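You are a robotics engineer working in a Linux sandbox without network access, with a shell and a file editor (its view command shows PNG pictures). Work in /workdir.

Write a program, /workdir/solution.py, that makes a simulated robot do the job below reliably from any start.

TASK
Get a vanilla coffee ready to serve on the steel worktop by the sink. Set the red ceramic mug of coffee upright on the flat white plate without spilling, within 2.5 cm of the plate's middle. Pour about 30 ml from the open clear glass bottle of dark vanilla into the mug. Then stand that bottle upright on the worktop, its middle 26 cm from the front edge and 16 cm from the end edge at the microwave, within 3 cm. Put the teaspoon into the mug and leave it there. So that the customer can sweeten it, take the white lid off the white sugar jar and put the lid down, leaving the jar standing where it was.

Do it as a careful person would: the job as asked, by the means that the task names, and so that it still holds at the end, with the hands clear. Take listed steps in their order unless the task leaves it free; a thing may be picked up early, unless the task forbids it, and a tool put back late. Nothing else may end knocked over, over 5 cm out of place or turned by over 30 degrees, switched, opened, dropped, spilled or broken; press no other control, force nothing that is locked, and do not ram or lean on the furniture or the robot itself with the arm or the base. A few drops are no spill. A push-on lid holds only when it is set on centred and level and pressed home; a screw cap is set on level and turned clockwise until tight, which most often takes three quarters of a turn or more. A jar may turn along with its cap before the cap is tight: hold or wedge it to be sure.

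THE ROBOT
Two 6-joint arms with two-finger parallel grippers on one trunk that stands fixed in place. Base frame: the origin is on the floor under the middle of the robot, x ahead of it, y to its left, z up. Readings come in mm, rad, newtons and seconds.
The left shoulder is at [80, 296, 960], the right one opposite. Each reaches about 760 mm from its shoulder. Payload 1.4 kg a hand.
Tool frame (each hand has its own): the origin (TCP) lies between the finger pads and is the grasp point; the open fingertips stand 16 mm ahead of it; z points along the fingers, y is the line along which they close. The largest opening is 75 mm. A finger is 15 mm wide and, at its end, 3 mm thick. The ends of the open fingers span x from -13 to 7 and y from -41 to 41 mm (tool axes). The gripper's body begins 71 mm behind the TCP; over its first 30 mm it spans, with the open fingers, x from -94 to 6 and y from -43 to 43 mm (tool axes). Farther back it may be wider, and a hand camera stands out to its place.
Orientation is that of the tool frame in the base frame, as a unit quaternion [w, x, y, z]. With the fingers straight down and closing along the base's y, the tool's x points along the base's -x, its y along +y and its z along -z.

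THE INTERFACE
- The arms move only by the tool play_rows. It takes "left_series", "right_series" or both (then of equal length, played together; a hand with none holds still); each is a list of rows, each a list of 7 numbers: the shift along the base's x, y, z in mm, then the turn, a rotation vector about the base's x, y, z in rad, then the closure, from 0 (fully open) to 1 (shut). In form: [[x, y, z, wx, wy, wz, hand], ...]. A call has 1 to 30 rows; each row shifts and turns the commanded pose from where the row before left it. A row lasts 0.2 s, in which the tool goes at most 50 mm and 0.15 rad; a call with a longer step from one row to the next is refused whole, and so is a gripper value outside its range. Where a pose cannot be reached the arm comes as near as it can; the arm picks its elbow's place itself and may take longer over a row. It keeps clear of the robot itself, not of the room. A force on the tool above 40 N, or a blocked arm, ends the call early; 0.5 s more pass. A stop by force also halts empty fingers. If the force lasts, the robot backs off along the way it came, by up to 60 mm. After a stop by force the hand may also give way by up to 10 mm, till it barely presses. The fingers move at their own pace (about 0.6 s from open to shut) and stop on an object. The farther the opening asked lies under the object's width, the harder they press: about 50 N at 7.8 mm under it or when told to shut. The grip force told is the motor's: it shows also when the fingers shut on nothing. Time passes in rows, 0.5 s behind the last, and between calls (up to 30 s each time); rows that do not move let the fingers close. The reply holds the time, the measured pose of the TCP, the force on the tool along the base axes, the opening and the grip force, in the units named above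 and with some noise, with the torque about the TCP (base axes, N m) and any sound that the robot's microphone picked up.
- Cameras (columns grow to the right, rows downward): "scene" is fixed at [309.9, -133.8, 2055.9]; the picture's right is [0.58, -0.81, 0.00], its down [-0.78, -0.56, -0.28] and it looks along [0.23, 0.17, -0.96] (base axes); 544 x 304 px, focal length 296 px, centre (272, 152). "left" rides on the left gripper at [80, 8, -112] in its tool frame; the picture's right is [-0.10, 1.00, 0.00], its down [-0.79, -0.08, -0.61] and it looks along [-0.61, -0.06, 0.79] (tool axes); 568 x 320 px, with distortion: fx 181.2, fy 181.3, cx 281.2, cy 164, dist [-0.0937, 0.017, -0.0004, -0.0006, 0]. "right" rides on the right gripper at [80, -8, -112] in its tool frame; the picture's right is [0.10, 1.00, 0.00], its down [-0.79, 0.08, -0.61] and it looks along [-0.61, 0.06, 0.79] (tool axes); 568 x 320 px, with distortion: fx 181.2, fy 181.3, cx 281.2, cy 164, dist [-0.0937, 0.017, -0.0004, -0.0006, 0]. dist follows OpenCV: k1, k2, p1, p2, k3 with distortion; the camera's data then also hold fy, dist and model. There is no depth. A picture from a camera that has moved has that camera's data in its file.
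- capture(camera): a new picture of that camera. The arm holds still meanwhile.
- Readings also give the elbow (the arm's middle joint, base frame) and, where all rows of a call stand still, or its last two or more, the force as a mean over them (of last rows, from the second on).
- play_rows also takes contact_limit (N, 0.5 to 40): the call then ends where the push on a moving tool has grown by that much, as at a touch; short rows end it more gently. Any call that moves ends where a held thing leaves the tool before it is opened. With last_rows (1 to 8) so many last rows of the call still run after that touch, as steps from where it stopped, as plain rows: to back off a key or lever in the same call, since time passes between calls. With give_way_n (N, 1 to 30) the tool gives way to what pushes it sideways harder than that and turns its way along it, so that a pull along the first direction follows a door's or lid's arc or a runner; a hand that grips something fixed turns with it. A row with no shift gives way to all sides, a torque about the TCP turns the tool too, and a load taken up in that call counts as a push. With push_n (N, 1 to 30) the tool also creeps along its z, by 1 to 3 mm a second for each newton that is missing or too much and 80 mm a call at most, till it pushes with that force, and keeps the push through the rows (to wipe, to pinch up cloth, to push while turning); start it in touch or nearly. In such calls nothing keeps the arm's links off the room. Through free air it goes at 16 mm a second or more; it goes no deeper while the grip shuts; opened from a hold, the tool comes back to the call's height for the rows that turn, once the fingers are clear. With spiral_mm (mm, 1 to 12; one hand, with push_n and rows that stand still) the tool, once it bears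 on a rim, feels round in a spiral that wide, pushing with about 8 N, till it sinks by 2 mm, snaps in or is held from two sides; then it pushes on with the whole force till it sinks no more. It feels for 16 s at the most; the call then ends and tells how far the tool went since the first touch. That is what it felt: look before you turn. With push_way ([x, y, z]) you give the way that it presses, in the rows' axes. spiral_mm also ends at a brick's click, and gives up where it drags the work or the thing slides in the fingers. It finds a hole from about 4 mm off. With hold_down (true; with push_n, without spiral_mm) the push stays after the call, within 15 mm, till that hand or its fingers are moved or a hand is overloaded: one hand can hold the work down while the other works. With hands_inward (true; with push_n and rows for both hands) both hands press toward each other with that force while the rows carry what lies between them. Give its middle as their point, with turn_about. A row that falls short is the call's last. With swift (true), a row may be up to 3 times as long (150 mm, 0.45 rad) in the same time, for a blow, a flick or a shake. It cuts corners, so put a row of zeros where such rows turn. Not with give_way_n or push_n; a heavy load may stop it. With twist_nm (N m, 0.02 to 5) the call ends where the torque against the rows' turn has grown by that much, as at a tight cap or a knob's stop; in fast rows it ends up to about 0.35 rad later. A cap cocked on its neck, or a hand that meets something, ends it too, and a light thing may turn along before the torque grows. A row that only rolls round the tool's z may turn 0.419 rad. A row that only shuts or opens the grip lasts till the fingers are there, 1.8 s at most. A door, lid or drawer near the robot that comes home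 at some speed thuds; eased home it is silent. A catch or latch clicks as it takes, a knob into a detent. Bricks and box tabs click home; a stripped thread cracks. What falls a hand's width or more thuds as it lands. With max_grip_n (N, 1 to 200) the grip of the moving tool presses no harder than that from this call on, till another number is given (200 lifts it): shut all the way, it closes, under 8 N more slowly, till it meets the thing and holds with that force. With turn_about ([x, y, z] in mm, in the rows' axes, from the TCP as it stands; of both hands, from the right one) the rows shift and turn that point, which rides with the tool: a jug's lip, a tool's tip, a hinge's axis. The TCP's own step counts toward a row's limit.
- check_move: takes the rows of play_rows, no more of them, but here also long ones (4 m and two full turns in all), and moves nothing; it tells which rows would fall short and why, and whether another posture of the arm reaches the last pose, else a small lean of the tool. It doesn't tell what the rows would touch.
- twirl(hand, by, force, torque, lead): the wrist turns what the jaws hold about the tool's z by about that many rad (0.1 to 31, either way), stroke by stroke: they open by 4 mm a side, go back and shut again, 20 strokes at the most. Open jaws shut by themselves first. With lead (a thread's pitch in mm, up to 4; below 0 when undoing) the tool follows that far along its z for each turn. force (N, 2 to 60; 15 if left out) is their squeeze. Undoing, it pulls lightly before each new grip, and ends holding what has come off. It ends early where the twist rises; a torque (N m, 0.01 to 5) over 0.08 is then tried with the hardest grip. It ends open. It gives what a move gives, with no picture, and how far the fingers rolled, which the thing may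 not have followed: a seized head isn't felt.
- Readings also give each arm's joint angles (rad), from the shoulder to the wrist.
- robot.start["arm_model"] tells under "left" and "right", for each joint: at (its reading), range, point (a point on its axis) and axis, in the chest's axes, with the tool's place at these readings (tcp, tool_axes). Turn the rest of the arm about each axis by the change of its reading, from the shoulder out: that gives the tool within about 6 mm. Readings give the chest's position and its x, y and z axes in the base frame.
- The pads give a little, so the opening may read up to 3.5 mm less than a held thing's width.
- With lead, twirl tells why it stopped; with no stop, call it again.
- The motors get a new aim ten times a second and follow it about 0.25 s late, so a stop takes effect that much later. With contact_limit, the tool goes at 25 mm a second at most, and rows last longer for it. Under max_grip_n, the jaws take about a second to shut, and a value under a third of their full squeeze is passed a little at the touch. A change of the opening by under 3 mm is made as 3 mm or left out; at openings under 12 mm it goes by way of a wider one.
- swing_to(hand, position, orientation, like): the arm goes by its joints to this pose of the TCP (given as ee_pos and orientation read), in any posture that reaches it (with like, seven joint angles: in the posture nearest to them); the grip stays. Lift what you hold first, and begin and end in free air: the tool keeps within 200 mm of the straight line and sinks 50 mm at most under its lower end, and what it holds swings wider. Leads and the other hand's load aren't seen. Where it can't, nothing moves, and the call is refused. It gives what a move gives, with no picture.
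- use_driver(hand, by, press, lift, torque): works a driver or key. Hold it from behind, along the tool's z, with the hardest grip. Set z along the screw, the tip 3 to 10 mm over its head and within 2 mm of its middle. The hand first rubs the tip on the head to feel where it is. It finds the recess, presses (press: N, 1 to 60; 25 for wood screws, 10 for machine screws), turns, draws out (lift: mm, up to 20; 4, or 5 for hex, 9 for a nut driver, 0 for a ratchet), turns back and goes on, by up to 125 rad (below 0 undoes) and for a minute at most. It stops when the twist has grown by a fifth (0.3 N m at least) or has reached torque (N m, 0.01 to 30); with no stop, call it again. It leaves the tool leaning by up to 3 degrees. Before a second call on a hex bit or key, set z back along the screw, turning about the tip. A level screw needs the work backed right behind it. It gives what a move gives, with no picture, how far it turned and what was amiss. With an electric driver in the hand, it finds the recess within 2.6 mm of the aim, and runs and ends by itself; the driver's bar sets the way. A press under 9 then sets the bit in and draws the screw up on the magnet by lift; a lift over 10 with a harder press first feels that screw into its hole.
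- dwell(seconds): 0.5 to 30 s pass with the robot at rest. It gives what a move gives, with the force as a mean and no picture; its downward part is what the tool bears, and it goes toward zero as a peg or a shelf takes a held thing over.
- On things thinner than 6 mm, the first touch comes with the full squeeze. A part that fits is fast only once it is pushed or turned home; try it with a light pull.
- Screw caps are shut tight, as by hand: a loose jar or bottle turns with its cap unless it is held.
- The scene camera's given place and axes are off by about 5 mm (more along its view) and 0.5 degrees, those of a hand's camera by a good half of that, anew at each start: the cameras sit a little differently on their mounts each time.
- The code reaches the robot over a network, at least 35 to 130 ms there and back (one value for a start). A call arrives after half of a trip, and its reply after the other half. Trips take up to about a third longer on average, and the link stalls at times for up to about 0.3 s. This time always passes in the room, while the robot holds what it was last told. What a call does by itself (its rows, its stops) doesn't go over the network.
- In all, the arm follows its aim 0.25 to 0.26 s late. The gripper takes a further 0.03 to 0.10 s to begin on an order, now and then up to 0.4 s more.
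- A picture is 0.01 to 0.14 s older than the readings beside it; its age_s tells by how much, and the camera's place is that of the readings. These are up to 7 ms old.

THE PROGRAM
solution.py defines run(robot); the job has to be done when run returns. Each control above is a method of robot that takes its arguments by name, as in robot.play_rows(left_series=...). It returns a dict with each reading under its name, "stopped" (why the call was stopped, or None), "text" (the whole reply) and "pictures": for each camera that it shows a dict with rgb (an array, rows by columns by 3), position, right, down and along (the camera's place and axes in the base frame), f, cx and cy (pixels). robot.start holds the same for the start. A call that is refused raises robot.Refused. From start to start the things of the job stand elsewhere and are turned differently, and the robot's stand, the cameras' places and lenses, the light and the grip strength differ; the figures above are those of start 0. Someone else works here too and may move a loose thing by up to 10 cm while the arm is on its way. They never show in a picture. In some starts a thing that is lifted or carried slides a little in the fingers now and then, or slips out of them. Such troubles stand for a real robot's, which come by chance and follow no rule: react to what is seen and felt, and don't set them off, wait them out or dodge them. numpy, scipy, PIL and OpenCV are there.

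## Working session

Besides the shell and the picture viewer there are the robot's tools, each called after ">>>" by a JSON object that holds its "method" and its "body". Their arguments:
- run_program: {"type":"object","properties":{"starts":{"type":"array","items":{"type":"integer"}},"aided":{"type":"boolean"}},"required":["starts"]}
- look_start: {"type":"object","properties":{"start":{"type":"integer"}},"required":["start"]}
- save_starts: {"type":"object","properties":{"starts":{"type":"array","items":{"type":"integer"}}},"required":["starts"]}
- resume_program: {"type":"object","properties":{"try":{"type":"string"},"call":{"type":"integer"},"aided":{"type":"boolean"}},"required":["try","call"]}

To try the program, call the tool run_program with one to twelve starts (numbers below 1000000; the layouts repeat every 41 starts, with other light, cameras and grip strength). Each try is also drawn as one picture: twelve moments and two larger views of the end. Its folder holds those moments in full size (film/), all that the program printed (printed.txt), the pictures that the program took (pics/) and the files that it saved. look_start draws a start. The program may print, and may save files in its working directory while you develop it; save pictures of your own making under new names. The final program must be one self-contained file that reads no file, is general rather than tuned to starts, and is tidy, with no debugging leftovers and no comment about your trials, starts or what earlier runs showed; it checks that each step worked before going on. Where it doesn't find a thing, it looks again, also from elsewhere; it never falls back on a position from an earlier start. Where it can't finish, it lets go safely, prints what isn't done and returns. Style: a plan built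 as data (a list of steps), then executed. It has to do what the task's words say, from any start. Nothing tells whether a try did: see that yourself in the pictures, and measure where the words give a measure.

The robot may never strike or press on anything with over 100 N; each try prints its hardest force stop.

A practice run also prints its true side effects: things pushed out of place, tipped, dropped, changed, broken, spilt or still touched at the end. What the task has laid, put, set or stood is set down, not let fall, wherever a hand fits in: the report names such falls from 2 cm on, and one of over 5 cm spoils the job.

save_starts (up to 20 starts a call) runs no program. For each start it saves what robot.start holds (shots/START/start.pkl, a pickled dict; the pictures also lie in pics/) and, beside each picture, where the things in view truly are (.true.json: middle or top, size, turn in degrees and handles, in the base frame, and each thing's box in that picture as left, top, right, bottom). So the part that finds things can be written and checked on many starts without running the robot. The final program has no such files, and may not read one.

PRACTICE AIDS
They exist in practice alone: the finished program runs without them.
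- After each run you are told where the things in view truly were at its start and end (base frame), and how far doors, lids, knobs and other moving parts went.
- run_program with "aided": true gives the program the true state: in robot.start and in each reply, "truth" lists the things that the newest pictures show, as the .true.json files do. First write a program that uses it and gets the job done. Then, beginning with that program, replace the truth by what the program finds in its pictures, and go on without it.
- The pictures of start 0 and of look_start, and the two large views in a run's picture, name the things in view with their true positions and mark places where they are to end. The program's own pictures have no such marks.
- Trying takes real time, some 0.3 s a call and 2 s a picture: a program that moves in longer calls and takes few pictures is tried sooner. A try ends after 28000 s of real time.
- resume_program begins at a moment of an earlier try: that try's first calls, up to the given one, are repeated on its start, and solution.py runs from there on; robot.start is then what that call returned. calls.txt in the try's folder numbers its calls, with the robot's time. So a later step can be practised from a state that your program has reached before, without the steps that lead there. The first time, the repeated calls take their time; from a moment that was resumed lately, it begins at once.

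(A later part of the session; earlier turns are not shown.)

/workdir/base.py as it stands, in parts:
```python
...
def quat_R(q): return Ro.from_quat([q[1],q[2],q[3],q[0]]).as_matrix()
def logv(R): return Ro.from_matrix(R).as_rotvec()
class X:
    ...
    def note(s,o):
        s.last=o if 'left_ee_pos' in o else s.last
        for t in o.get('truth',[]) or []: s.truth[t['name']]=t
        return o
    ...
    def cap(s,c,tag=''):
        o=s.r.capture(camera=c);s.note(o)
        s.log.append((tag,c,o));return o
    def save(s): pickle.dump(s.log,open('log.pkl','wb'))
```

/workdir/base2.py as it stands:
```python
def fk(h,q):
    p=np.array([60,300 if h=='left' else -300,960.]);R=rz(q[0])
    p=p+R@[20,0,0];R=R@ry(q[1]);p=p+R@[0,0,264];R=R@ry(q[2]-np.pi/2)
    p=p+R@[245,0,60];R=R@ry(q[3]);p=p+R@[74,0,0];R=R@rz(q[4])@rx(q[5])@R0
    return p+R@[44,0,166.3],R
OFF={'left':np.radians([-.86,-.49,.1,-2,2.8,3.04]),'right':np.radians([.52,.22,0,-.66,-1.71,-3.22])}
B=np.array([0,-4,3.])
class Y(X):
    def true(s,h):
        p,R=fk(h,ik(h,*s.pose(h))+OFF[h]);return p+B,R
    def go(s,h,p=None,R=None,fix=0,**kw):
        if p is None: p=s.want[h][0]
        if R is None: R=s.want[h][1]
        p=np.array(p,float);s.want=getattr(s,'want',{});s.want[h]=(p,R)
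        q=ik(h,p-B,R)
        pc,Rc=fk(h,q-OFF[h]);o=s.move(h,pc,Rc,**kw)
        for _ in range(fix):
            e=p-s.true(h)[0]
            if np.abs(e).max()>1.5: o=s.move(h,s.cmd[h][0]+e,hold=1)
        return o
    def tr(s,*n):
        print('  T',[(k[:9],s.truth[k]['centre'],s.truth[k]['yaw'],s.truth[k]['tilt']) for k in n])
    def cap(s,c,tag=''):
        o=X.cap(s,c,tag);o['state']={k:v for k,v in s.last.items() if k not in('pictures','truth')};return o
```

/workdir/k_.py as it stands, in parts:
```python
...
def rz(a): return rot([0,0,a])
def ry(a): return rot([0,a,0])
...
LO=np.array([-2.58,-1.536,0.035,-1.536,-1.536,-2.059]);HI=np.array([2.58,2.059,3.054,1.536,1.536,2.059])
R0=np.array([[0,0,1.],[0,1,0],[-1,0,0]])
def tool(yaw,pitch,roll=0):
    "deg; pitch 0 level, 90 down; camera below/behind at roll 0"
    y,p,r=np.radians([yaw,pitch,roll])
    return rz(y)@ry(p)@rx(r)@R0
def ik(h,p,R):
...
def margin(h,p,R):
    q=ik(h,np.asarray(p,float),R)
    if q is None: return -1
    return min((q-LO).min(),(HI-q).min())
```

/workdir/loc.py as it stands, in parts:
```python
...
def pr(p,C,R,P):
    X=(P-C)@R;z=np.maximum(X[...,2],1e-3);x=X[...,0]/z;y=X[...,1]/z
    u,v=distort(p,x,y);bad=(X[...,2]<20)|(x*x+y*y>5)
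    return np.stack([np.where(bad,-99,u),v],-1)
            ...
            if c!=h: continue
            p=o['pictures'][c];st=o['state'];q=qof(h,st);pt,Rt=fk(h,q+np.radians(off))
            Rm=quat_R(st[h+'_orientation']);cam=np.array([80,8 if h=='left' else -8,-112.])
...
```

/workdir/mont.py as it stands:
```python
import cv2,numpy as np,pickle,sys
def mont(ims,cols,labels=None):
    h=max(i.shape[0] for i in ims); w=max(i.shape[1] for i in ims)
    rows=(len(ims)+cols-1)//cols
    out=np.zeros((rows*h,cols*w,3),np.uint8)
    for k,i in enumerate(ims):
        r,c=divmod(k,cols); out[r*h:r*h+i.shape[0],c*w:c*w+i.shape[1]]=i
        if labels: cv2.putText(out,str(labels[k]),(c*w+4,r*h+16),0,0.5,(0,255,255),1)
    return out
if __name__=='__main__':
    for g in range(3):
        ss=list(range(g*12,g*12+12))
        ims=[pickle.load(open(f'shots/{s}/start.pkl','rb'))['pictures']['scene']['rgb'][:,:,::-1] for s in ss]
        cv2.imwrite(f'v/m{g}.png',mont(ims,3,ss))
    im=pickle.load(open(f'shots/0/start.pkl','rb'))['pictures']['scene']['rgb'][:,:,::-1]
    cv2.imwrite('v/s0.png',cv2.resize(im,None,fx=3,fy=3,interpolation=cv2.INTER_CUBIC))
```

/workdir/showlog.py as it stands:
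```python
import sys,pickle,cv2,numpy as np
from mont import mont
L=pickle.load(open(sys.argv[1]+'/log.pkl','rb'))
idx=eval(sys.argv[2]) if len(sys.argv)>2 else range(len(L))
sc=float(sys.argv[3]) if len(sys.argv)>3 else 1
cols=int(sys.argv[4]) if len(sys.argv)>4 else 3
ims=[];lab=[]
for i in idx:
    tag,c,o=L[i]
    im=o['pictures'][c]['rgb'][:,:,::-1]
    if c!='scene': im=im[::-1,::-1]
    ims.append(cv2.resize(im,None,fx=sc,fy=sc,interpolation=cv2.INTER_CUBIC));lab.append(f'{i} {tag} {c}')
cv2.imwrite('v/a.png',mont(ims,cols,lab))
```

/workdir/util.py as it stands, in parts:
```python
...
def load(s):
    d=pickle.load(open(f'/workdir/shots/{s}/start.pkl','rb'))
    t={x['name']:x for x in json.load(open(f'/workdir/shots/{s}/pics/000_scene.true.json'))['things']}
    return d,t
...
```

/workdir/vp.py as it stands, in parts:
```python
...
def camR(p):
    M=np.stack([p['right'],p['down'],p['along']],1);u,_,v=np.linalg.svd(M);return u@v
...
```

>>> {"method": "run_program", "body": {"starts": [0]}}

```text
start 0: the program ran to its end; ended at 27 s after 20 calls; force stops 0; side effects: none; picture: runs/009_start0/film.png
truly, at the start (base frame, mm): mug middle [494.0, -123.0, 957.0], turned 90.0 degrees; side plate middle [637.0, 115.0, 920.0], turned -99.0 degrees; vanilla bottle middle [742.0, 365.0, 987.0], turned -108.0 degrees; left back counter worktop top [662.0, 123.0, 910.0], turned -90.0 degrees; teaspoon middle [444.0, 26.0, 917.0], turned 35.0 degrees; sugar jar middle [445.0, 156.0, 978.0], turned -84.0 degrees; white sugar lid middle [445.0, 156.0, 1044.0], turned -84.0 degrees; brown vanilla cap middle [500.0, 430.0, 918.0], turned 90.0 degrees; back counter cupboard door middle [401.0, 178.0, 515.0], turned to 0.0 degrees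 (shut 0.0, open 94.0)
truly, at the end (base frame, mm): mug middle [494.0, -123.0, 957.0], turned 90.0 degrees; side plate middle [637.0, 115.0, 920.0], turned -99.0 degrees; vanilla bottle middle [742.0, 365.0, 987.0], turned -108.0 degrees; left back counter worktop top [662.0, 123.0, 910.0], turned -90.0 degrees; teaspoon middle [444.0, 26.0, 917.0], turned 35.0 degrees; sugar jar middle [445.0, 156.0, 978.0], turned -84.0 degrees; white sugar lid middle [445.0, 156.0, 1044.0], turned -84.0 degrees; brown vanilla cap middle [500.0, 430.0, 918.0], turned 90.0 degrees
truly, parts that move: back counter cupboard door turns from 0 (shut) to 94 (open) degrees: 0 at the start, 0 to 0 on the way, 0 at the end
side 0.9453200266785032
sidec 0.9453200266785032
below 0.4882036732051038
belowc 0.4882036732051038
above 0.4882036732051038
front 0.05854277376634043
frontc 0.05854277376634043
obl 1.0281023745418136
```

```bash
cd /workdir; cat > gv.py <<'E'
from loc import *
L=pickle.load(open('runs/009_start0/log.pkl','rb'))
def view(i,ax,val,ur=(-200,30),vr=(-110,110)):
    tag,h,o=L[i];p=o['pictures'][h];pr_,Rr=o['tr'];pl,Rl=o['tl']
    Rm=quat_R(o['state']['right_orientation']);C=pr_+Rr@np.array([82.5,-2-2,-111.5]);R=Rr@Rm.T@camR(p)
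    U,V=np.meshgrid(np.arange(ur[0],ur[1],.45),np.arange(vr[0],vr[1],.45));O=np.full_like(U,val)
    P={'y':np.stack([V,O,U],-1),'x':np.stack([O,V,U],-1),'z':np.stack([V,U,O],-1)}[ax]
    uv=pr(p,C,R,pl+P@Rl.T).astype(np.float32)
    im=cv2.remap(p['rgb'],uv[...,0],uv[...,1],cv2.INTER_CUBIC)[:,:,::-1];im=(255*(im/255.)**0.5).astype(np.uint8).copy()
    for v in range(-100,101,20):
        for u in range(-200,121,20): cv2.circle(im,(int((u-ur[0])/.45),int((v-vr[0])/.45)),1,(0,255,0) if u and v else (0,255,255),-1)
        cv2.putText(im,str(v),(0,int((v-vr[0])/.45)+4),0,.35,(0,255,255))
    for u in range(-200,121,40): cv2.putText(im,str(u),(int((u-ur[0])/.45)-8,12),0,.35,(0,255,255))
    cv2.putText(im,f'{tag} {ax}={val}',(30,35),0,.5,(0,0,255))
    return im
cv2.imwrite('v/a.png',mont([view(1,'y',-5),view(0,'y',-40),view(2,'x',-44),view(4,'x',-60),view(3,'x',-44),view(5,'z',-70,(-115,115))],3))
E
python3 gv.py 2>/dev/null
```

```text
(no output)
```

View /workdir/v/a.png

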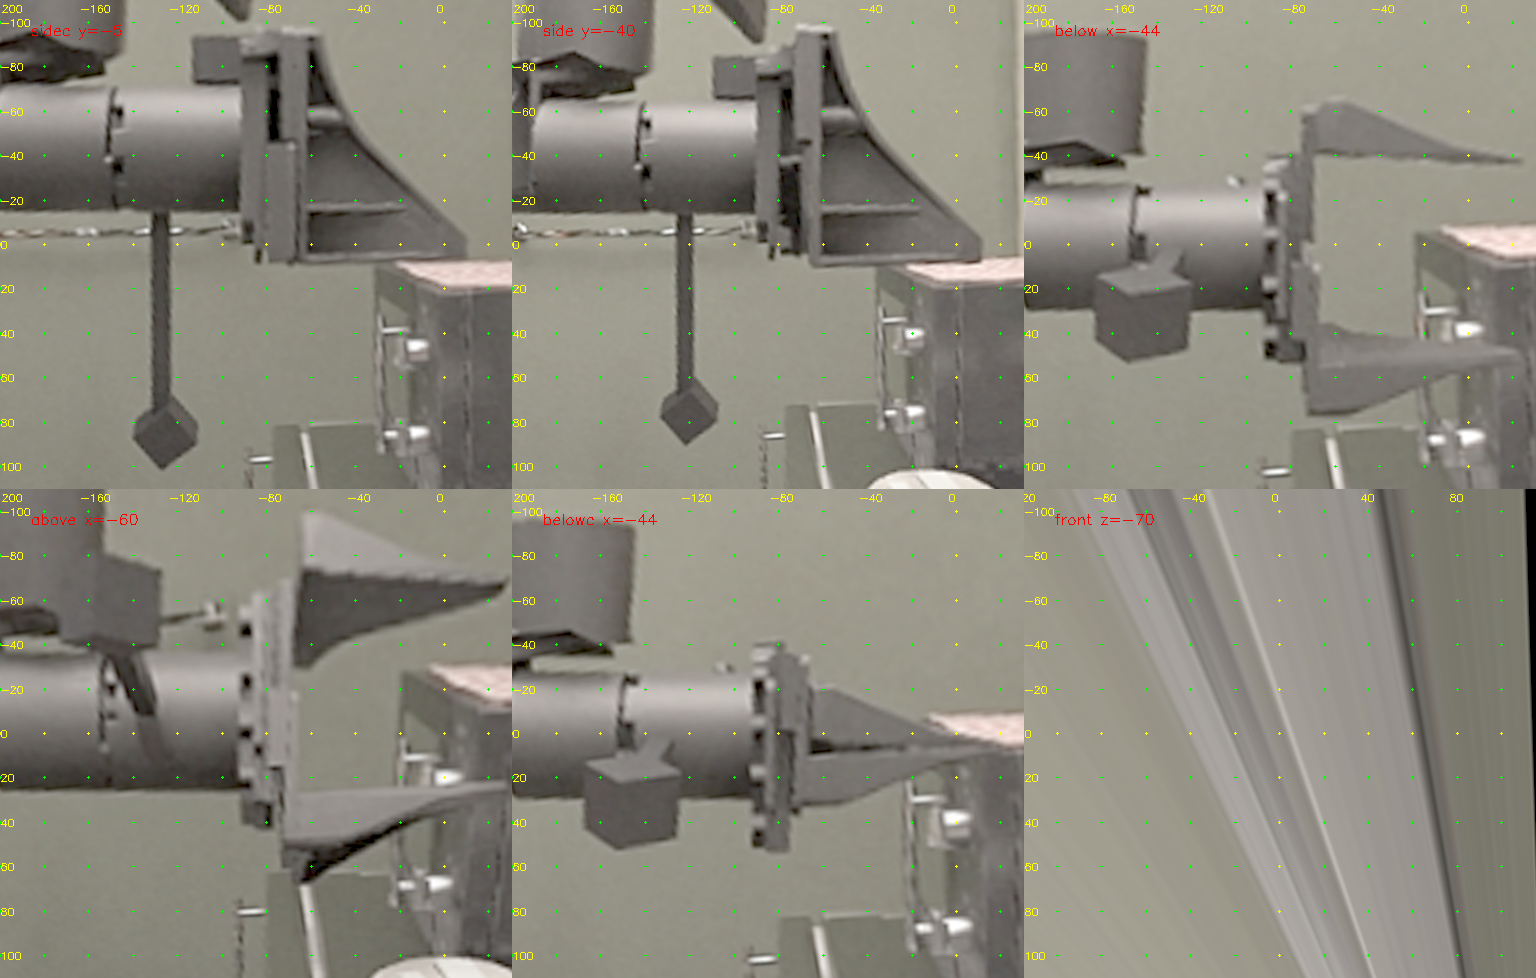

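```bash
cd /workdir; cat > e6.py <<'E'
def extra(o): return [l for l in o['text'].split('\n') if not l.startswith(('left_','right_','chest','time','left j','right j'))]
def run(robot):
    x=Y(robot);T=x.truth
    x.go('left',[250,250,1060],tool(-10,40));x.go('right',[250,-300,1100],tool(0,45))
    j=np.array(T['white sugar lid']['centre'])
    R=tool(-60,40);a=R[:,2]*[1,1,0]
    x.go('left',j-a*90+[0,0,20],R,fix=1);x.cap('left','pre')
    x.go('left',j,R,v=15,fix=1);x.cap('left','at')
    o=x.go('left',g=1,hold=5)
    x.go('left',j+[0,0,60],v=15);k=np.array([450,30,1160.]);x.go('left',k,v=15,fix=2);x.cap('scene','up');x.cap('left','up');x.tr('white sugar lid','sugar jar')
    c=np.array(T['sugar jar']['centre']);l=np.array(T['white sugar lid']['centre']);ax=(l-c)/np.linalg.norm(l-c);w=c-ax*45
    R=tool(65,0);a=R[:,2];print(margin('right',w-a*60,R),margin('right',w,R))
    x.go('right',w-a*130+[0,0,40],tool(50,10));x.go('right',w-a*60,R,fix=1);x.cap('right','pre')
    x.go('right',w,R,v=15,fix=1);x.cap('right','at')
    x.loud=1
    x.go('right',g=1,hold=5);x.cap('scene','both');x.tr('white sugar lid','sugar jar')
    for dz in(30,60):
        x.grip['right']=1
        pl,Rl=x.cmd['left'];pr_,Rr=x.cmd['right']
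        o=x.note(robot.play_rows(left_series=[[0,0,3,0,0,0,1]]*10,right_series=[[0,0,-3,0,0,0,1]]*10))
        x.cap('left','up');x.tr('white sugar lid','sugar jar');print(o['left_contact_force'],o['right_contact_force'],extra(o),o['stopped'])
    x.cap('right','up')
    x.save()
E
cat k_.py base.py base2.py e6.py > solution.py
```

```text
(no output)
```

>>> {"method": "run_program", "body": {"starts": [0], "aided": true}}

```text
start 0: the program ran to its end; ended at 29 s after 28 calls; force stops 0; side effects: sugar jar was pushed out of place; sugar jar is still touched; sugar jar/cap is still touched; picture: runs/010_start0/film.png
truly, at the start (base frame, mm): mug middle [494.0, -123.0, 957.0], turned 90.0 degrees; side plate middle [637.0, 115.0, 920.0], turned -99.0 degrees; vanilla bottle middle [742.0, 365.0, 987.0], turned -108.0 degrees; left back counter worktop top [662.0, 123.0, 910.0], turned -90.0 degrees; teaspoon middle [444.0, 26.0, 917.0], turned 35.0 degrees; sugar jar middle [445.0, 156.0, 978.0], turned -84.0 degrees; white sugar lid middle [445.0, 156.0, 1044.0], turned -84.0 degrees; brown vanilla cap middle [500.0, 430.0, 918.0], turned 90.0 degrees; back counter cupboard door middle [401.0, 178.0, 515.0], turned to 0.0 degrees (shut 0.0, open 94.0)
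truly, at the end (base frame, mm): mug middle [494.0, -123.0, 957.0], turned 90.0 degrees; side plate middle [637.0, 115.0, 920.0], turned -99.0 degrees; vanilla bottle middle [742.0, 365.0, 987.0], turned -108.0 degrees; left back counter worktop top [662.0, 123.0, 910.0], turned -90.0 degrees; sugar jar middle [452.0, 28.0, 1099.0], turned -85.0 degrees; white sugar lid middle [452.0, 25.0, 1166.0], turned -85.0 degrees; egg middle [833.0, 117.0, 938.0], turned 142.0 degrees; brown vanilla cap middle [500.0, 430.0, 918.0], turned 90.0 degrees; cereal bowl middle [854.0, 120.0, 944.0], turned 90.0 degrees; egg middle [874.0, 122.0, 938.0], turned -38.0 degrees
truly, parts that move: back counter cupboard door turns from 0 (shut) to 94 (open) degrees: 0 at the start, 0 to 0 on the way, 0 at the end; microwave power dial turns from 0 (shut) to 180 (open) degrees: 180 at the start, 180 to 180 on the way, 180 at the end
  T [('white sug', [450.0, 27.0, 1160.0], -85.0, 1), ('sugar jar', [450.0, 28.0, 1093.0], -85.0, 1)]
0.7318081856716772 0.7705714062622468
r t25.7 to [ 445.   32. 1045.] err [ 0.4 -1.2 -0.8] [ 0.1 -0.1  0.2] F [2.1, 0.9, -0.3] op 60.7 49.7 
  T [('white sug', [450.0, 26.0, 1160.0], -85.0, 1), ('sugar jar', [450.0, 28.0, 1093.0], -85.0, 1)]
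  T [('white sug', [451.0, 25.0, 1167.0], -85.0, 2), ('sugar jar', [451.0, 28.0, 1100.0], -85.0, 2)]
[-3.1, 1.5, -6.7] [1.0, 0.6, 5.9] ["left hand out of reach, approached as far as the arm can: row 6 (row 6: the arm can't take that pose from this posture; short by 4.0 mm and 0.0 rad)"] None
  T [('white sug', [452.0, 25.0, 1166.0], -85.0, 3), ('sugar jar', [452.0, 28.0, 1099.0], -85.0, 3)]
[-1.7, 1.4, -6.9] [0.8, 0.7, 6.3] ['left hand out of reach, approached as far as the arm can: row 2 (row 2: joint 4 at its end (1 is at the shoulder); short by 4.0 mm and 0.0 rad)'] None
```

```bash
cd /workdir; tail -8 runs/010_start0/calls.txt; cat > e7.py <<'E'
def extra(o): return [l for l in o['text'].split('\n') if not l.startswith(('left_','right_','chest','time','left j','right j'))]
def run(robot):
    x=Y(robot);T=x.truth
    def rep(o):
        x.note(o);x.cap('scene','up');x.tr('white sugar lid','sugar jar');print(o['left_contact_force'],o['right_contact_force'],o['left_ft_torque'],o['right_ft_torque'],o['left_opening'],extra(o),o['stopped'])
    for dz in range(3):
        rep(robot.play_rows(right_series=[[0,0,-4,0,0,0,1]]*10))
    rep(robot.play_rows(right_series=[[0,0,8,0,0,0,1]]*15))
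    for k in range(2):
        rep(robot.play_rows(left_series=[[0,0,0,0,0,0.05,1]]*8))
    x.cap('right','up')
    x.save()
E
cat k_.py base.py base2.py e7.py > solution.py
```

```text
21 23.9 s capture
22 25.7 s play_rows
23 25.7 s capture
24 27.5 s play_rows
25 27.6 s capture
26 28.6 s play_rows
27 28.7 s capture
28 28.7 s capture
```

>>> {"method": "resume_program", "body": {"try": "runs/010_start0", "call": 22, "aided": true}}

```text
start 0: the program ran to its end; ended at 42 s after 13 calls; force stops 0; side effects: sugar jar was pushed out of place; sugar jar is still touched; sugar jar/cap is still touched; picture: runs/011_start0/film.png
truly, at the start (base frame, mm): mug middle [494.0, -123.0, 957.0], turned 90.0 degrees; side plate middle [637.0, 115.0, 920.0], turned -99.0 degrees; vanilla bottle middle [742.0, 365.0, 987.0], turned -108.0 degrees; left back counter worktop top [662.0, 123.0, 910.0], turned -90.0 degrees; teaspoon middle [444.0, 26.0, 917.0], turned 35.0 degrees; sugar jar middle [445.0, 156.0, 978.0], turned -84.0 degrees; white sugar lid middle [445.0, 156.0, 1044.0], turned -84.0 degrees; brown vanilla cap middle [500.0, 430.0, 918.0], turned 90.0 degrees; back counter cupboard door middle [401.0, 178.0, 515.0], turned to 0.0 degrees (shut 0.0, open 94.0)
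truly, at the end (base frame, mm): mug middle [494.0, -123.0, 957.0], turned 90.0 degrees; side plate middle [637.0, 115.0, 920.0], turned -99.0 degrees; vanilla bottle middle [742.0, 365.0, 987.0], turned -108.0 degrees; left back counter worktop top [662.0, 123.0, 910.0], turned -90.0 degrees; teaspoon middle [444.0, 26.0, 917.0], turned 35.0 degrees; sugar jar middle [454.0, 31.0, 1072.0], turned -84.0 degrees; white sugar lid middle [448.0, 31.0, 1171.0], turned -39.0 degrees; egg middle [833.0, 117.0, 938.0], turned 142.0 degrees; brown vanilla cap middle [500.0, 430.0, 918.0], turned 90.0 degrees; cereal bowl middle [854.0, 120.0, 944.0], turned 90.0 degrees; egg middle [874.0, 122.0, 938.0], turned -38.0 degrees
truly, parts that move: back counter cupboard door turns from 0 (shut) to 94 (open) degrees: 0 at the start, 0 to 0 on the way, 0 at the end; microwave power dial turns from 0 (shut) to 180 (open) degrees: 180 at the start, 180 to 180 on the way, 180 at the end
  T [('white sug', [452.0, 27.0, 1155.0], -85.0, 3), ('sugar jar', [453.0, 30.0, 1089.0], -85.0, 3)]
[-1.7, 1.1, -4.3] [0.9, 0.9, 7.0] [-0.17, -0.59, 0.0] [0.01, 0.68, 0.01] 65.1 [] None
  T [('white sug', [447.0, 22.0, 1158.0], -85.0, 0), ('sugar jar', [450.0, 26.0, 1078.0], -84.0, 5)]
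[-7.1, 3.3, -6.8] [-7.7, -6.7, 17.4] [0.04, -0.17, -0.01] [-2.62, 1.79, -0.5] 65.1 ['heard: pop'] None
  T [('white sug', [437.0, 12.0, 1162.0], -87.0, 2), ('sugar jar', [449.0, 20.0, 1089.0], -84.0, 14)]
[-1.8, -0.8, -1.9] [-10.3, -9.5, 27.7] [-0.06, -0.13, -0.01] [-4.03, 2.6, -0.96] 65.1 [] None
  T [('white sug', [450.0, 28.0, 1158.0], -84.0, 1), ('sugar jar', [454.0, 31.0, 1071.0], -84.0, 6)]
[-0.8, 0.3, -2.1] [0.6, -0.7, 0.2] [0.06, 0.1, 0.06] [0.06, -0.14, -0.05] 65.1 [] None
  T [('white sug', [452.0, 28.0, 1162.0], -62.0, 1), ('sugar jar', [454.0, 31.0, 1072.0], -84.0, 6)]
[5.3, -2.7, 4.1] [-0.3, 0.1, -0.2] [0.03, 0.03, -0.06] [0.0, -0.12, -0.02] 65.1 [] None
  T [('white sug', [448.0, 31.0, 1171.0], -39.0, 3), ('sugar jar', [454.0, 31.0, 1072.0], -84.0, 6)]
[-5.7, 6.9, -9.9] [0.6, 0.6, 0.4] [-0.04, -0.02, -0.12] [-0.01, -0.1, 0.02] 65.1 [] None
```

```bash
cd /workdir; cat > e8.py <<'E'
def extra(o): return [l for l in o['text'].split('\n') if not l.startswith(('left_','right_','chest','time','left j','right j'))]
def run(robot):
    x=Y(robot);T=x.truth
    x.go('left',[250,250,1060],tool(-10,40));x.go('right',[250,-300,1100],tool(0,45))
    x.go('left',[330,100,1130],tool(-45,40))
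    for pitch,d in((50,24),(35,22),(25,19),(18,16)):
        x.cap('scene');y=np.radians(T['mug']['yaw']);m=np.array(T['mug']['centre'])-19*np.array([np.cos(y),np.sin(y),0]);m[2]=1005
        R=tool(15,pitch);t=np.radians(pitch);f=rz(np.radians(15))[:,0]
        ell=d/np.tan(t)+13*np.sin(t);w=39-np.sqrt(35.5**2-ell**2/4)
        tip=m+f*(ell/2-13*np.sin(t))-[0,0,d]-R[:,1]*(39-w/2);p=tip-R@[7,0,16]
        x.go('right',p+[0,0,50],R,g=1-(w+22)/75,fix=1);x.go('right',p,v=8,fix=1);x.cap('right','at')
        o=x.go('right',g=1,hold=5);x.cap('scene');print(pitch,'w',round(w,1),o['right_opening']);x.tr('mug')
        x.go('right',p+[0,0,45],v=8,hold=2);x.cap('right','up');x.cap('left','up');x.tr('mug');pm,Rm=x.true('right');print((pm-p-[0,0,45]).round(1),np.degrees(logv(Rm@R.T)).round(1),x.last['right_contact_force'],x.last['right_ft_torque'])
        x.go('right',p+[40,0,45],v=15);x.go('right',p+[0,0,45],v=15,hold=5);x.cap('scene');x.tr('mug')
        x.go('right',p,v=5,hold=2);x.go('right',g=1-(w+22)/75,hold=3);x.go('right',p+[0,0,60],v=15);x.cap('scene');x.tr('mug')
    x.save()
E
cat k_.py base.py base2.py e8.py > solution.py
```

```text
(no output)
```

>>> {"method": "run_program", "body": {"starts": [0], "aided": true}}

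```text
start 0: the program ran to its end; ended at 83 s after 75 calls; force stops 0; side effects: none; picture: runs/012_start0/film.png
truly, at the start (base frame, mm): mug middle [494.0, -123.0, 957.0], turned 90.0 degrees; side plate middle [637.0, 115.0, 920.0], turned -99.0 degrees; vanilla bottle middle [742.0, 365.0, 987.0], turned -108.0 degrees; left back counter worktop top [662.0, 123.0, 910.0], turned -90.0 degrees; teaspoon middle [444.0, 26.0, 917.0], turned 35.0 degrees; sugar jar middle [445.0, 156.0, 978.0], turned -84.0 degrees; white sugar lid middle [445.0, 156.0, 1044.0], turned -84.0 degrees; brown vanilla cap middle [500.0, 430.0, 918.0], turned 90.0 degrees; back counter cupboard door middle [401.0, 178.0, 515.0], turned to 0.0 degrees (shut 0.0, open 94.0)
truly, at the end (base frame, mm): mug middle [515.0, -118.0, 957.0], turned 63.0 degrees; side plate middle [637.0, 115.0, 920.0], turned -99.0 degrees; vanilla bottle middle [742.0, 365.0, 987.0], turned -108.0 degrees; left back counter worktop top [662.0, 123.0, 910.0], turned -90.0 degrees; teaspoon middle [444.0, 26.0, 917.0], turned 35.0 degrees; sugar jar middle [445.0, 156.0, 978.0], turned -84.0 degrees; white sugar lid middle [445.0, 156.0, 1044.0], turned -84.0 degrees; washing-up liquid pump middle [892.0, -100.0, 1094.0], slid to -0.0 (shut 0.0, open 14.0); washing-up liquid middle [900.0, -100.0, 992.0], turned -90.0 degrees; brown vanilla cap middle [500.0, 430.0, 918.0], turned 90.0 degrees; egg middle [833.0, 117.0, 938.0], turned 142.0 degrees
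truly, parts that move: back counter cupboard door turns from 0 (shut) to 94 (open) degrees: 0 at the start, 0 to 0 on the way, 0 at the end; washing-up liquid pump slides from 0 (shut) to 14 (open) mm: -0 at the start, -0 to -0 on the way, -0 at the end
50 w 6.8 7.1
  T [('mug', [492.0, -120.0, 958.0], 93.0, 1)]
  T [('mug', [477.0, -125.0, 985.0], 93.0, 3)]
[-10.5  -4.7 -18.2] [-1.5  3.7  0.2] [-5.4, -1.4, -5.8] [-0.06, -0.07, -0.01]
  T [('mug', [482.0, -128.0, 978.0], 93.0, 2)]
  T [('mug', [485.0, -126.0, 957.0], 93.0, 0)]
35 w 9.3 10.9
  T [('mug', [479.0, -124.0, 958.0], 99.0, 1)]
  T [('mug', [468.0, -130.0, 970.0], 93.0, 2)]
[-14.2  -5.9 -29.8] [-2.2  5.6  0.4] [-3.3, -0.6, -5.1] [-0.11, -0.07, 0.02]
  T [('mug', [472.0, -131.0, 971.0], 93.0, 2)]
  T [('mug', [488.0, -126.0, 957.0], 86.0, 0)]
25 w 12.1 14.0
  T [('mug', [484.0, -124.0, 958.0], 92.0, 1)]
  T [('mug', [473.0, -127.0, 958.0], 87.0, 2)]
[-12.7  -5.  -39.5] [-2.3  6.7  0.4] [0.2, 0.2, -7.0] [-0.05, -0.17, 0.03]
  T [('mug', [475.0, -129.0, 962.0], 87.0, 3)]
  T [('mug', [496.0, -123.0, 957.0], 79.0, 0)]
18 w 15.5 12.4
  T [('mug', [503.0, -119.0, 960.0], 74.0, 4)]
  T [('mug', [496.0, -122.0, 958.0], 66.0, 2)]
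[ -8.2  -5.  -35.1] [-2.   5.3 -0. ] [1.2, 0.3, -6.3] [-0.02, -0.19, -0.01]
  T [('mug', [497.0, -125.0, 958.0], 66.0, 3)]
  T [('mug', [515.0, -118.0, 957.0], 63.0, 0)]
```

```bash
cd /workdir; cat > geo.py <<'E'
def turn(axis, angle):
    c, s = np.cos(angle), np.sin(angle)
    m = np.zeros(np.shape(angle) + (3, 3))
    i, j = (axis + 1) % 3, (axis + 2) % 3
    m[..., axis, axis] = 1
    m[..., i, i] = m[..., j, j] = c
    m[..., j, i], m[..., i, j] = s, -s
    return m
def toolv(yaw,pitch,roll=0): return turn(2,np.radians(yaw))@turn(1,np.radians(pitch))@turn(0,np.radians(roll))@R0
def ikv(h,p,R):
    W=p-R@np.array([44,0,166.3])-np.array([60,300 if h=='left' else -300,960.])
    a=np.arctan2(W[...,1],W[...,0]);r=np.hypot(W[...,0],W[...,1])-20
    M=turn(2,-a)@R@R0.T
    b=np.arcsin(np.clip(M[...,1,0],-1,1));psi=np.arctan2(-M[...,2,0],M[...,0,0]);c=np.arctan2(-M[...,1,2],M[...,1,1])
    rr=r-74*np.cos(psi);zz=W[...,2]+74*np.sin(psi);L1=264;L2=np.hypot(245,60);d=np.hypot(rr,zz)
    q2=np.arctan2(rr,zz)-np.arccos(np.clip((L1*L1+d*d-L2*L2)/(2*L1*d),-1,1))
    phi=np.arctan2(-(zz-L1*np.cos(q2)),rr-L1*np.sin(q2))+np.arctan2(60,245)
    q=np.stack([a,q2,phi-q2+np.pi/2,psi-phi,b,c],-1)
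    return q,np.minimum(np.minimum(q-LO,HI-q).min(-1),(L1+L2-d)/100)
def hand_balls(g):
    B=[]
    for s in(-1,1):
        for x,z,t in[(5,14,3),(-4,14,3),(4,0,6),(-17,0,6),(2,-18,10),(-33,-18,10),(-1,-36,16),(-48,-36,16),(-70,-50,14),(-89,-57,14),(-5,-57,24),(-38,-57,24)]:
            B.append([x,s*(g/2+t/2),z,t/2+1])
        for x in(-84,-44,-4): B.append([x,s*33,-80,13])
    B+=[[-44,0,-110,30],[-44,0,-140,30],[-44,0,-166,33],[-85,0,-95,15],[80,0,-120,19],[50,0,-122,7],[20,0,-122,7]]
    return np.array(B,float)
E
cat > e9.py <<'E'
def extra(o): return [l for l in o['text'].split('\n') if not l.startswith(('left_','right_','chest','time','left j','right j'))]
def pour_pose(m,phi,sig,al,th,hh,up):
    Rb=rz(np.radians(phi))@ry(np.radians(al))@rz(np.radians(sig));R=Rb@tool(0,th)
    d=rz(np.radians(phi))[:,0]
    return m-d*12+[0,0,up]-Rb[:,2]*(154-hh),R
def plan(m):
    best=[]
    for phi in range(-180,180,10):
        for sig in(-90,-75,-60,-45,45,60,75,90):
            mg=min(margin('left',*pour_pose(m,phi,sig,al,22,65,50)) for al in(40,70,90,105))
            if mg>0.1: best.append((abs(sig),-round(mg,2),phi,sig))
    return sorted(best)
def watch(m,pts):
    out=[]
    rng=np.random.default_rng(0)
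    for _ in range(20000):
        az=rng.uniform(0,6.28);el=np.radians(rng.uniform(45,60));d=rng.uniform(170,230)
        C=m+d*np.array([np.cos(az)*np.cos(el),np.sin(az)*np.cos(el),np.sin(el)])
        R=tool(rng.uniform(-40,90),rng.uniform(20,70),rng.uniform(-90,90));p=C-R@[80,-8,-112]
        v=R.T@(m-C);z=v@[-.61,.06,.79];u=v@[.1,1,0]/z;w=v@[-.79,.08,-.61]/z
        if z<0 or abs(u)>1.1 or w<-.6 or w>-.3+.6*(abs(u)>.85) or margin('right',p,R)<0.1: continue
        B=hand_balls(75);Q=p+B[:,:3]@R.T
        c=(np.linalg.norm(Q[:,None]-pts[None,:,:3],axis=-1)-B[:,3,None]-pts[None,:,3]).min()
        out.append((min(c,50)-20*np.hypot(u,w),c,p,R,u,w))
    return max(out,key=lambda t:t[0])
def run(robot):
    x=Y(robot);T=x.truth
    x.go('left',[330,330,1100],tool(0,35));x.go('right',[250,-300,1100],tool(0,45))
    b=np.array(T['vanilla bottle']['centre']);b[2]=975;R=tool(5,22);a=R[:,2]*[1,1,0]
    x.go('left',b-a*90+[0,0,30],R,fix=1);x.go('left',b,v=15,fix=2);x.cap('left','at')
    o=x.go('left',g=1,hold=5);print(o['left_opening']);x.go('left',b+[-20,0,50],v=10,fix=1);x.cap('left','up');x.tr('vanilla bottle');print(x.true('left')[0])
    x.go('left',[600,330,1150],fix=1)
    m=np.array([494,-142,1005.]);pl=plan(m);print(pl[:3],pl[-1]);_,_,phi,sig=[t for t in pl if t[0]>=60][0]
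    pts=[]
    for al in(40,70,90,105):
        p,R=pour_pose(m,phi,sig,al,22,65,50);B=hand_balls(50);pts.append(np.c_[p+B[:,:3]@R.T,B[:,3]])
        pts.append([[*(p+R@tool(0,22).T@[0,0,k]),26] for k in(-50,-20,10,40,70)])
    s,c,pw,Rw,u,w=watch(m,np.vstack(pts));print('watch',c,pw,u,w,phi,sig)
    x.go('right',pw,Rw,hold=3);x.cap('right','w0')
    p,R=pour_pose(m,phi,sig,0,22,65,230);x.go('left',p,R)
    x.go('left',*pour_pose(m,phi,sig,40,22,65,140));x.go('left',*pour_pose(m,phi,sig,70,22,65,70))
    pickle.dump((phi,sig),open('pp.pkl','wb'))
    x.cap('right','70');x.cap('left','70');x.cap('scene','70');x.tr('vanilla bottle')
    x.save()
E
cat k_.py geo.py base.py base2.py e9.py > solution.py
```

```text
(no output)
```

>>> {"method": "run_program", "body": {"starts": [0], "aided": true}}

```text
start 0: the program ran to its end; ended at 33 s after 22 calls; force stops 0; side effects: vanilla bottle tipped; vanilla bottle is still touched; picture: runs/013_start0/film.png
truly, at the start (base frame, mm): mug middle [494.0, -123.0, 957.0], turned 90.0 degrees; side plate middle [637.0, 115.0, 920.0], turned -99.0 degrees; vanilla bottle middle [742.0, 365.0, 987.0], turned -108.0 degrees; left back counter worktop top [662.0, 123.0, 910.0], turned -90.0 degrees; teaspoon middle [444.0, 26.0, 917.0], turned 35.0 degrees; sugar jar middle [445.0, 156.0, 978.0], turned -84.0 degrees; white sugar lid middle [445.0, 156.0, 1044.0], turned -84.0 degrees; brown vanilla cap middle [500.0, 430.0, 918.0], turned 90.0 degrees; back counter cupboard door middle [401.0, 178.0, 515.0], turned to 0.0 degrees (shut 0.0, open 94.0)
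truly, at the end (base frame, mm): mug middle [494.0, -123.0, 957.0], turned 90.0 degrees; side plate middle [637.0, 115.0, 920.0], turned -99.0 degrees; vanilla bottle middle [412.0, -169.0, 1029.0], turned -122.0 degrees; left back counter worktop top [662.0, 123.0, 910.0], turned -90.0 degrees; teaspoon middle [444.0, 26.0, 917.0], turned 35.0 degrees; sugar jar middle [445.0, 156.0, 978.0], turned -84.0 degrees; white sugar lid middle [445.0, 156.0, 1044.0], turned -84.0 degrees; washing-up liquid pump middle [892.0, -100.0, 1094.0], slid to -0.0 (shut 0.0, open 14.0); washing-up liquid middle [900.0, -100.0, 992.0], turned -90.0 degrees; egg middle [833.0, 117.0, 938.0], turned 142.0 degrees
truly, parts that move: back counter cupboard door turns from 0 (shut) to 94 (open) degrees: 0 at the start, 0 to 0 on the way, 0 at the end; microwave power dial turns from 0 (shut) to 180 (open) degrees: 180 at the start, 180 to 180 on the way, 180 at the end; microwave timer dial turns from 0 (shut) to 300 (open) degrees: 0 at the start, 0 to 0 on the way, 0 at the end; washing-up liquid pump slides from 0 (shut) to 14 (open) mm: -0 at the start, -0 to -0 on the way, -0 at the end
48.0
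  T [('vanilla b', [720.0, 365.0, 1049.0], -107.0, 3)]
[ 720.44617441  364.03037055 1040.43909606]
[(45, np.float64(-0.35), 40, -45), (45, np.float64(-0.32), -130, 45), (60, np.float64(-0.55), 20, -60)] (90, np.float64(-0.11), -110, 90)
watch 30.4136440029134 [ 533.36381139 -152.30680395 1102.34681862] -0.5894357093584291 -0.5477109029057653 20 -60
  T [('vanilla b', [412.0, -169.0, 1029.0], -122.0, 68)]
```

```bash
cd /workdir; python3 showlog.py runs/013_start0 "[0,1,2,3,4,5]" 1 3
```

```text
(no output)
```

View /workdir/v/a.png

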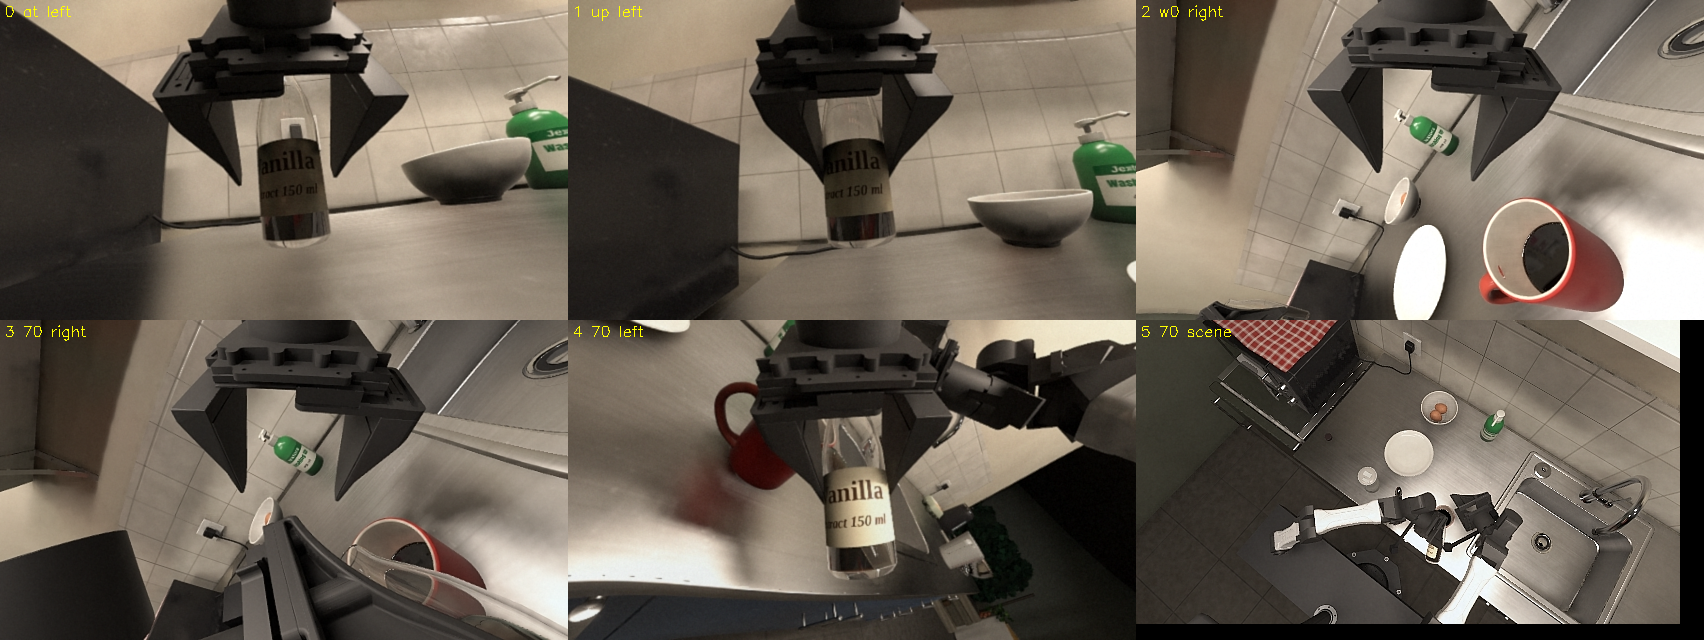

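```bash
cd /workdir; sed '/^def run/,$d' e9.py > e9lib.py; cat > e10.py <<'E'
def run(robot):
    x=Y(robot);T=x.truth;x.grip['left']=1
    m=np.array([494,-142,1005.]);phi,sig=20,-60
    x.cmd['left']=(lambda p,R:fk('left',ik('left',p-B,R)-OFF['left']))(*pour_pose(m,phi,sig,70,22,65,70))
    for al in range(74,108,3):
        o=x.go('left',*pour_pose(m+[8,3,0],phi,sig,al,22,65,65),hold=6);x.cap('right',str(al));x.cap('left',str(al));print(al,T['vanilla bottle']['centre'],T['vanilla bottle']['tilt'],extra(o),[k for k in T['vanilla bottle'] if k not in('name','centre','size','yaw','tilt','foot_top_z')])
    x.go('left',*pour_pose(m,phi,sig,70,22,65,80));x.go('left',*pour_pose(m,phi,sig,40,22,65,140));x.go('left',*pour_pose(m+[0,100,0],phi,sig,0,22,65,230));x.cap('right','end');x.cap('left','end')
    x.save()
E
cat k_.py geo.py base.py base2.py e9lib.py e10.py > solution.py
```

```text
(no output)
```

>>> {"method": "resume_program", "body": {"try": "runs/013_start0", "call": 19, "aided": true}}

```text
start 0: the program ran to its end; ended at 63 s after 41 calls; force stops 0; side effects: vanilla bottle is still touched; picture: runs/014_start0/film.png
truly, at the start (base frame, mm): mug middle [494.0, -123.0, 957.0], turned 90.0 degrees; side plate middle [637.0, 115.0, 920.0], turned -99.0 degrees; vanilla bottle middle [742.0, 365.0, 987.0], turned -108.0 degrees; left back counter worktop top [662.0, 123.0, 910.0], turned -90.0 degrees; teaspoon middle [444.0, 26.0, 917.0], turned 35.0 degrees; sugar jar middle [445.0, 156.0, 978.0], turned -84.0 degrees; white sugar lid middle [445.0, 156.0, 1044.0], turned -84.0 degrees; brown vanilla cap middle [500.0, 430.0, 918.0], turned 90.0 degrees; back counter cupboard door middle [401.0, 178.0, 515.0], turned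 to 0.0 degrees (shut 0.0, open 94.0)
truly, at the end (base frame, mm): mug middle [494.0, -123.0, 957.0], turned 90.0 degrees; side plate middle [637.0, 115.0, 920.0], turned -99.0 degrees; vanilla bottle middle [477.0, -49.0, 1125.0], turned -148.0 degrees; left back counter worktop top [662.0, 123.0, 910.0], turned -90.0 degrees; sugar jar middle [445.0, 156.0, 978.0], turned -84.0 degrees; white sugar lid middle [445.0, 156.0, 1044.0], turned -84.0 degrees; washing-up liquid pump middle [892.0, -100.0, 1094.0], slid to -0.0 (shut 0.0, open 14.0); washing-up liquid middle [900.0, -100.0, 992.0], turned -90.0 degrees; egg middle [833.0, 117.0, 938.0], turned 142.0 degrees
truly, parts that move: back counter cupboard door turns from 0 (shut) to 94 (open) degrees: 0 at the start, 0 to 0 on the way, 0 at the end; microwave power dial turns from 0 (shut) to 180 (open) degrees: 180 at the start, 180 to 180 on the way, 180 at the end; microwave timer dial turns from 0 (shut) to 300 (open) degrees: 0 at the start, 0 to 0 on the way, 0 at the end; washing-up liquid pump slides from 0 (shut) to 14 (open) mm: -0 at the start, -0 to -0 on the way, -0 at the end
74 [420.0, -167.0, 1024.0] 72 [] []
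77 [419.0, -168.0, 1032.0] 76 [] []
80 [419.0, -169.0, 1033.0] 78 [] []
83 [419.0, -169.0, 1039.0] 81 [] []
86 [418.0, -171.0, 1042.0] 84 [] []
89 [418.0, -172.0, 1046.0] 87 [] []
92 [418.0, -173.0, 1050.0] 90 [] []
95 [419.0, -172.0, 1055.0] 93 [] []
98 [418.0, -172.0, 1058.0] 97 [] []
101 [418.0, -171.0, 1064.0] 100 [] []
104 [419.0, -172.0, 1072.0] 102 [] []
107 [420.0, -173.0, 1074.0] 105 [] []
```

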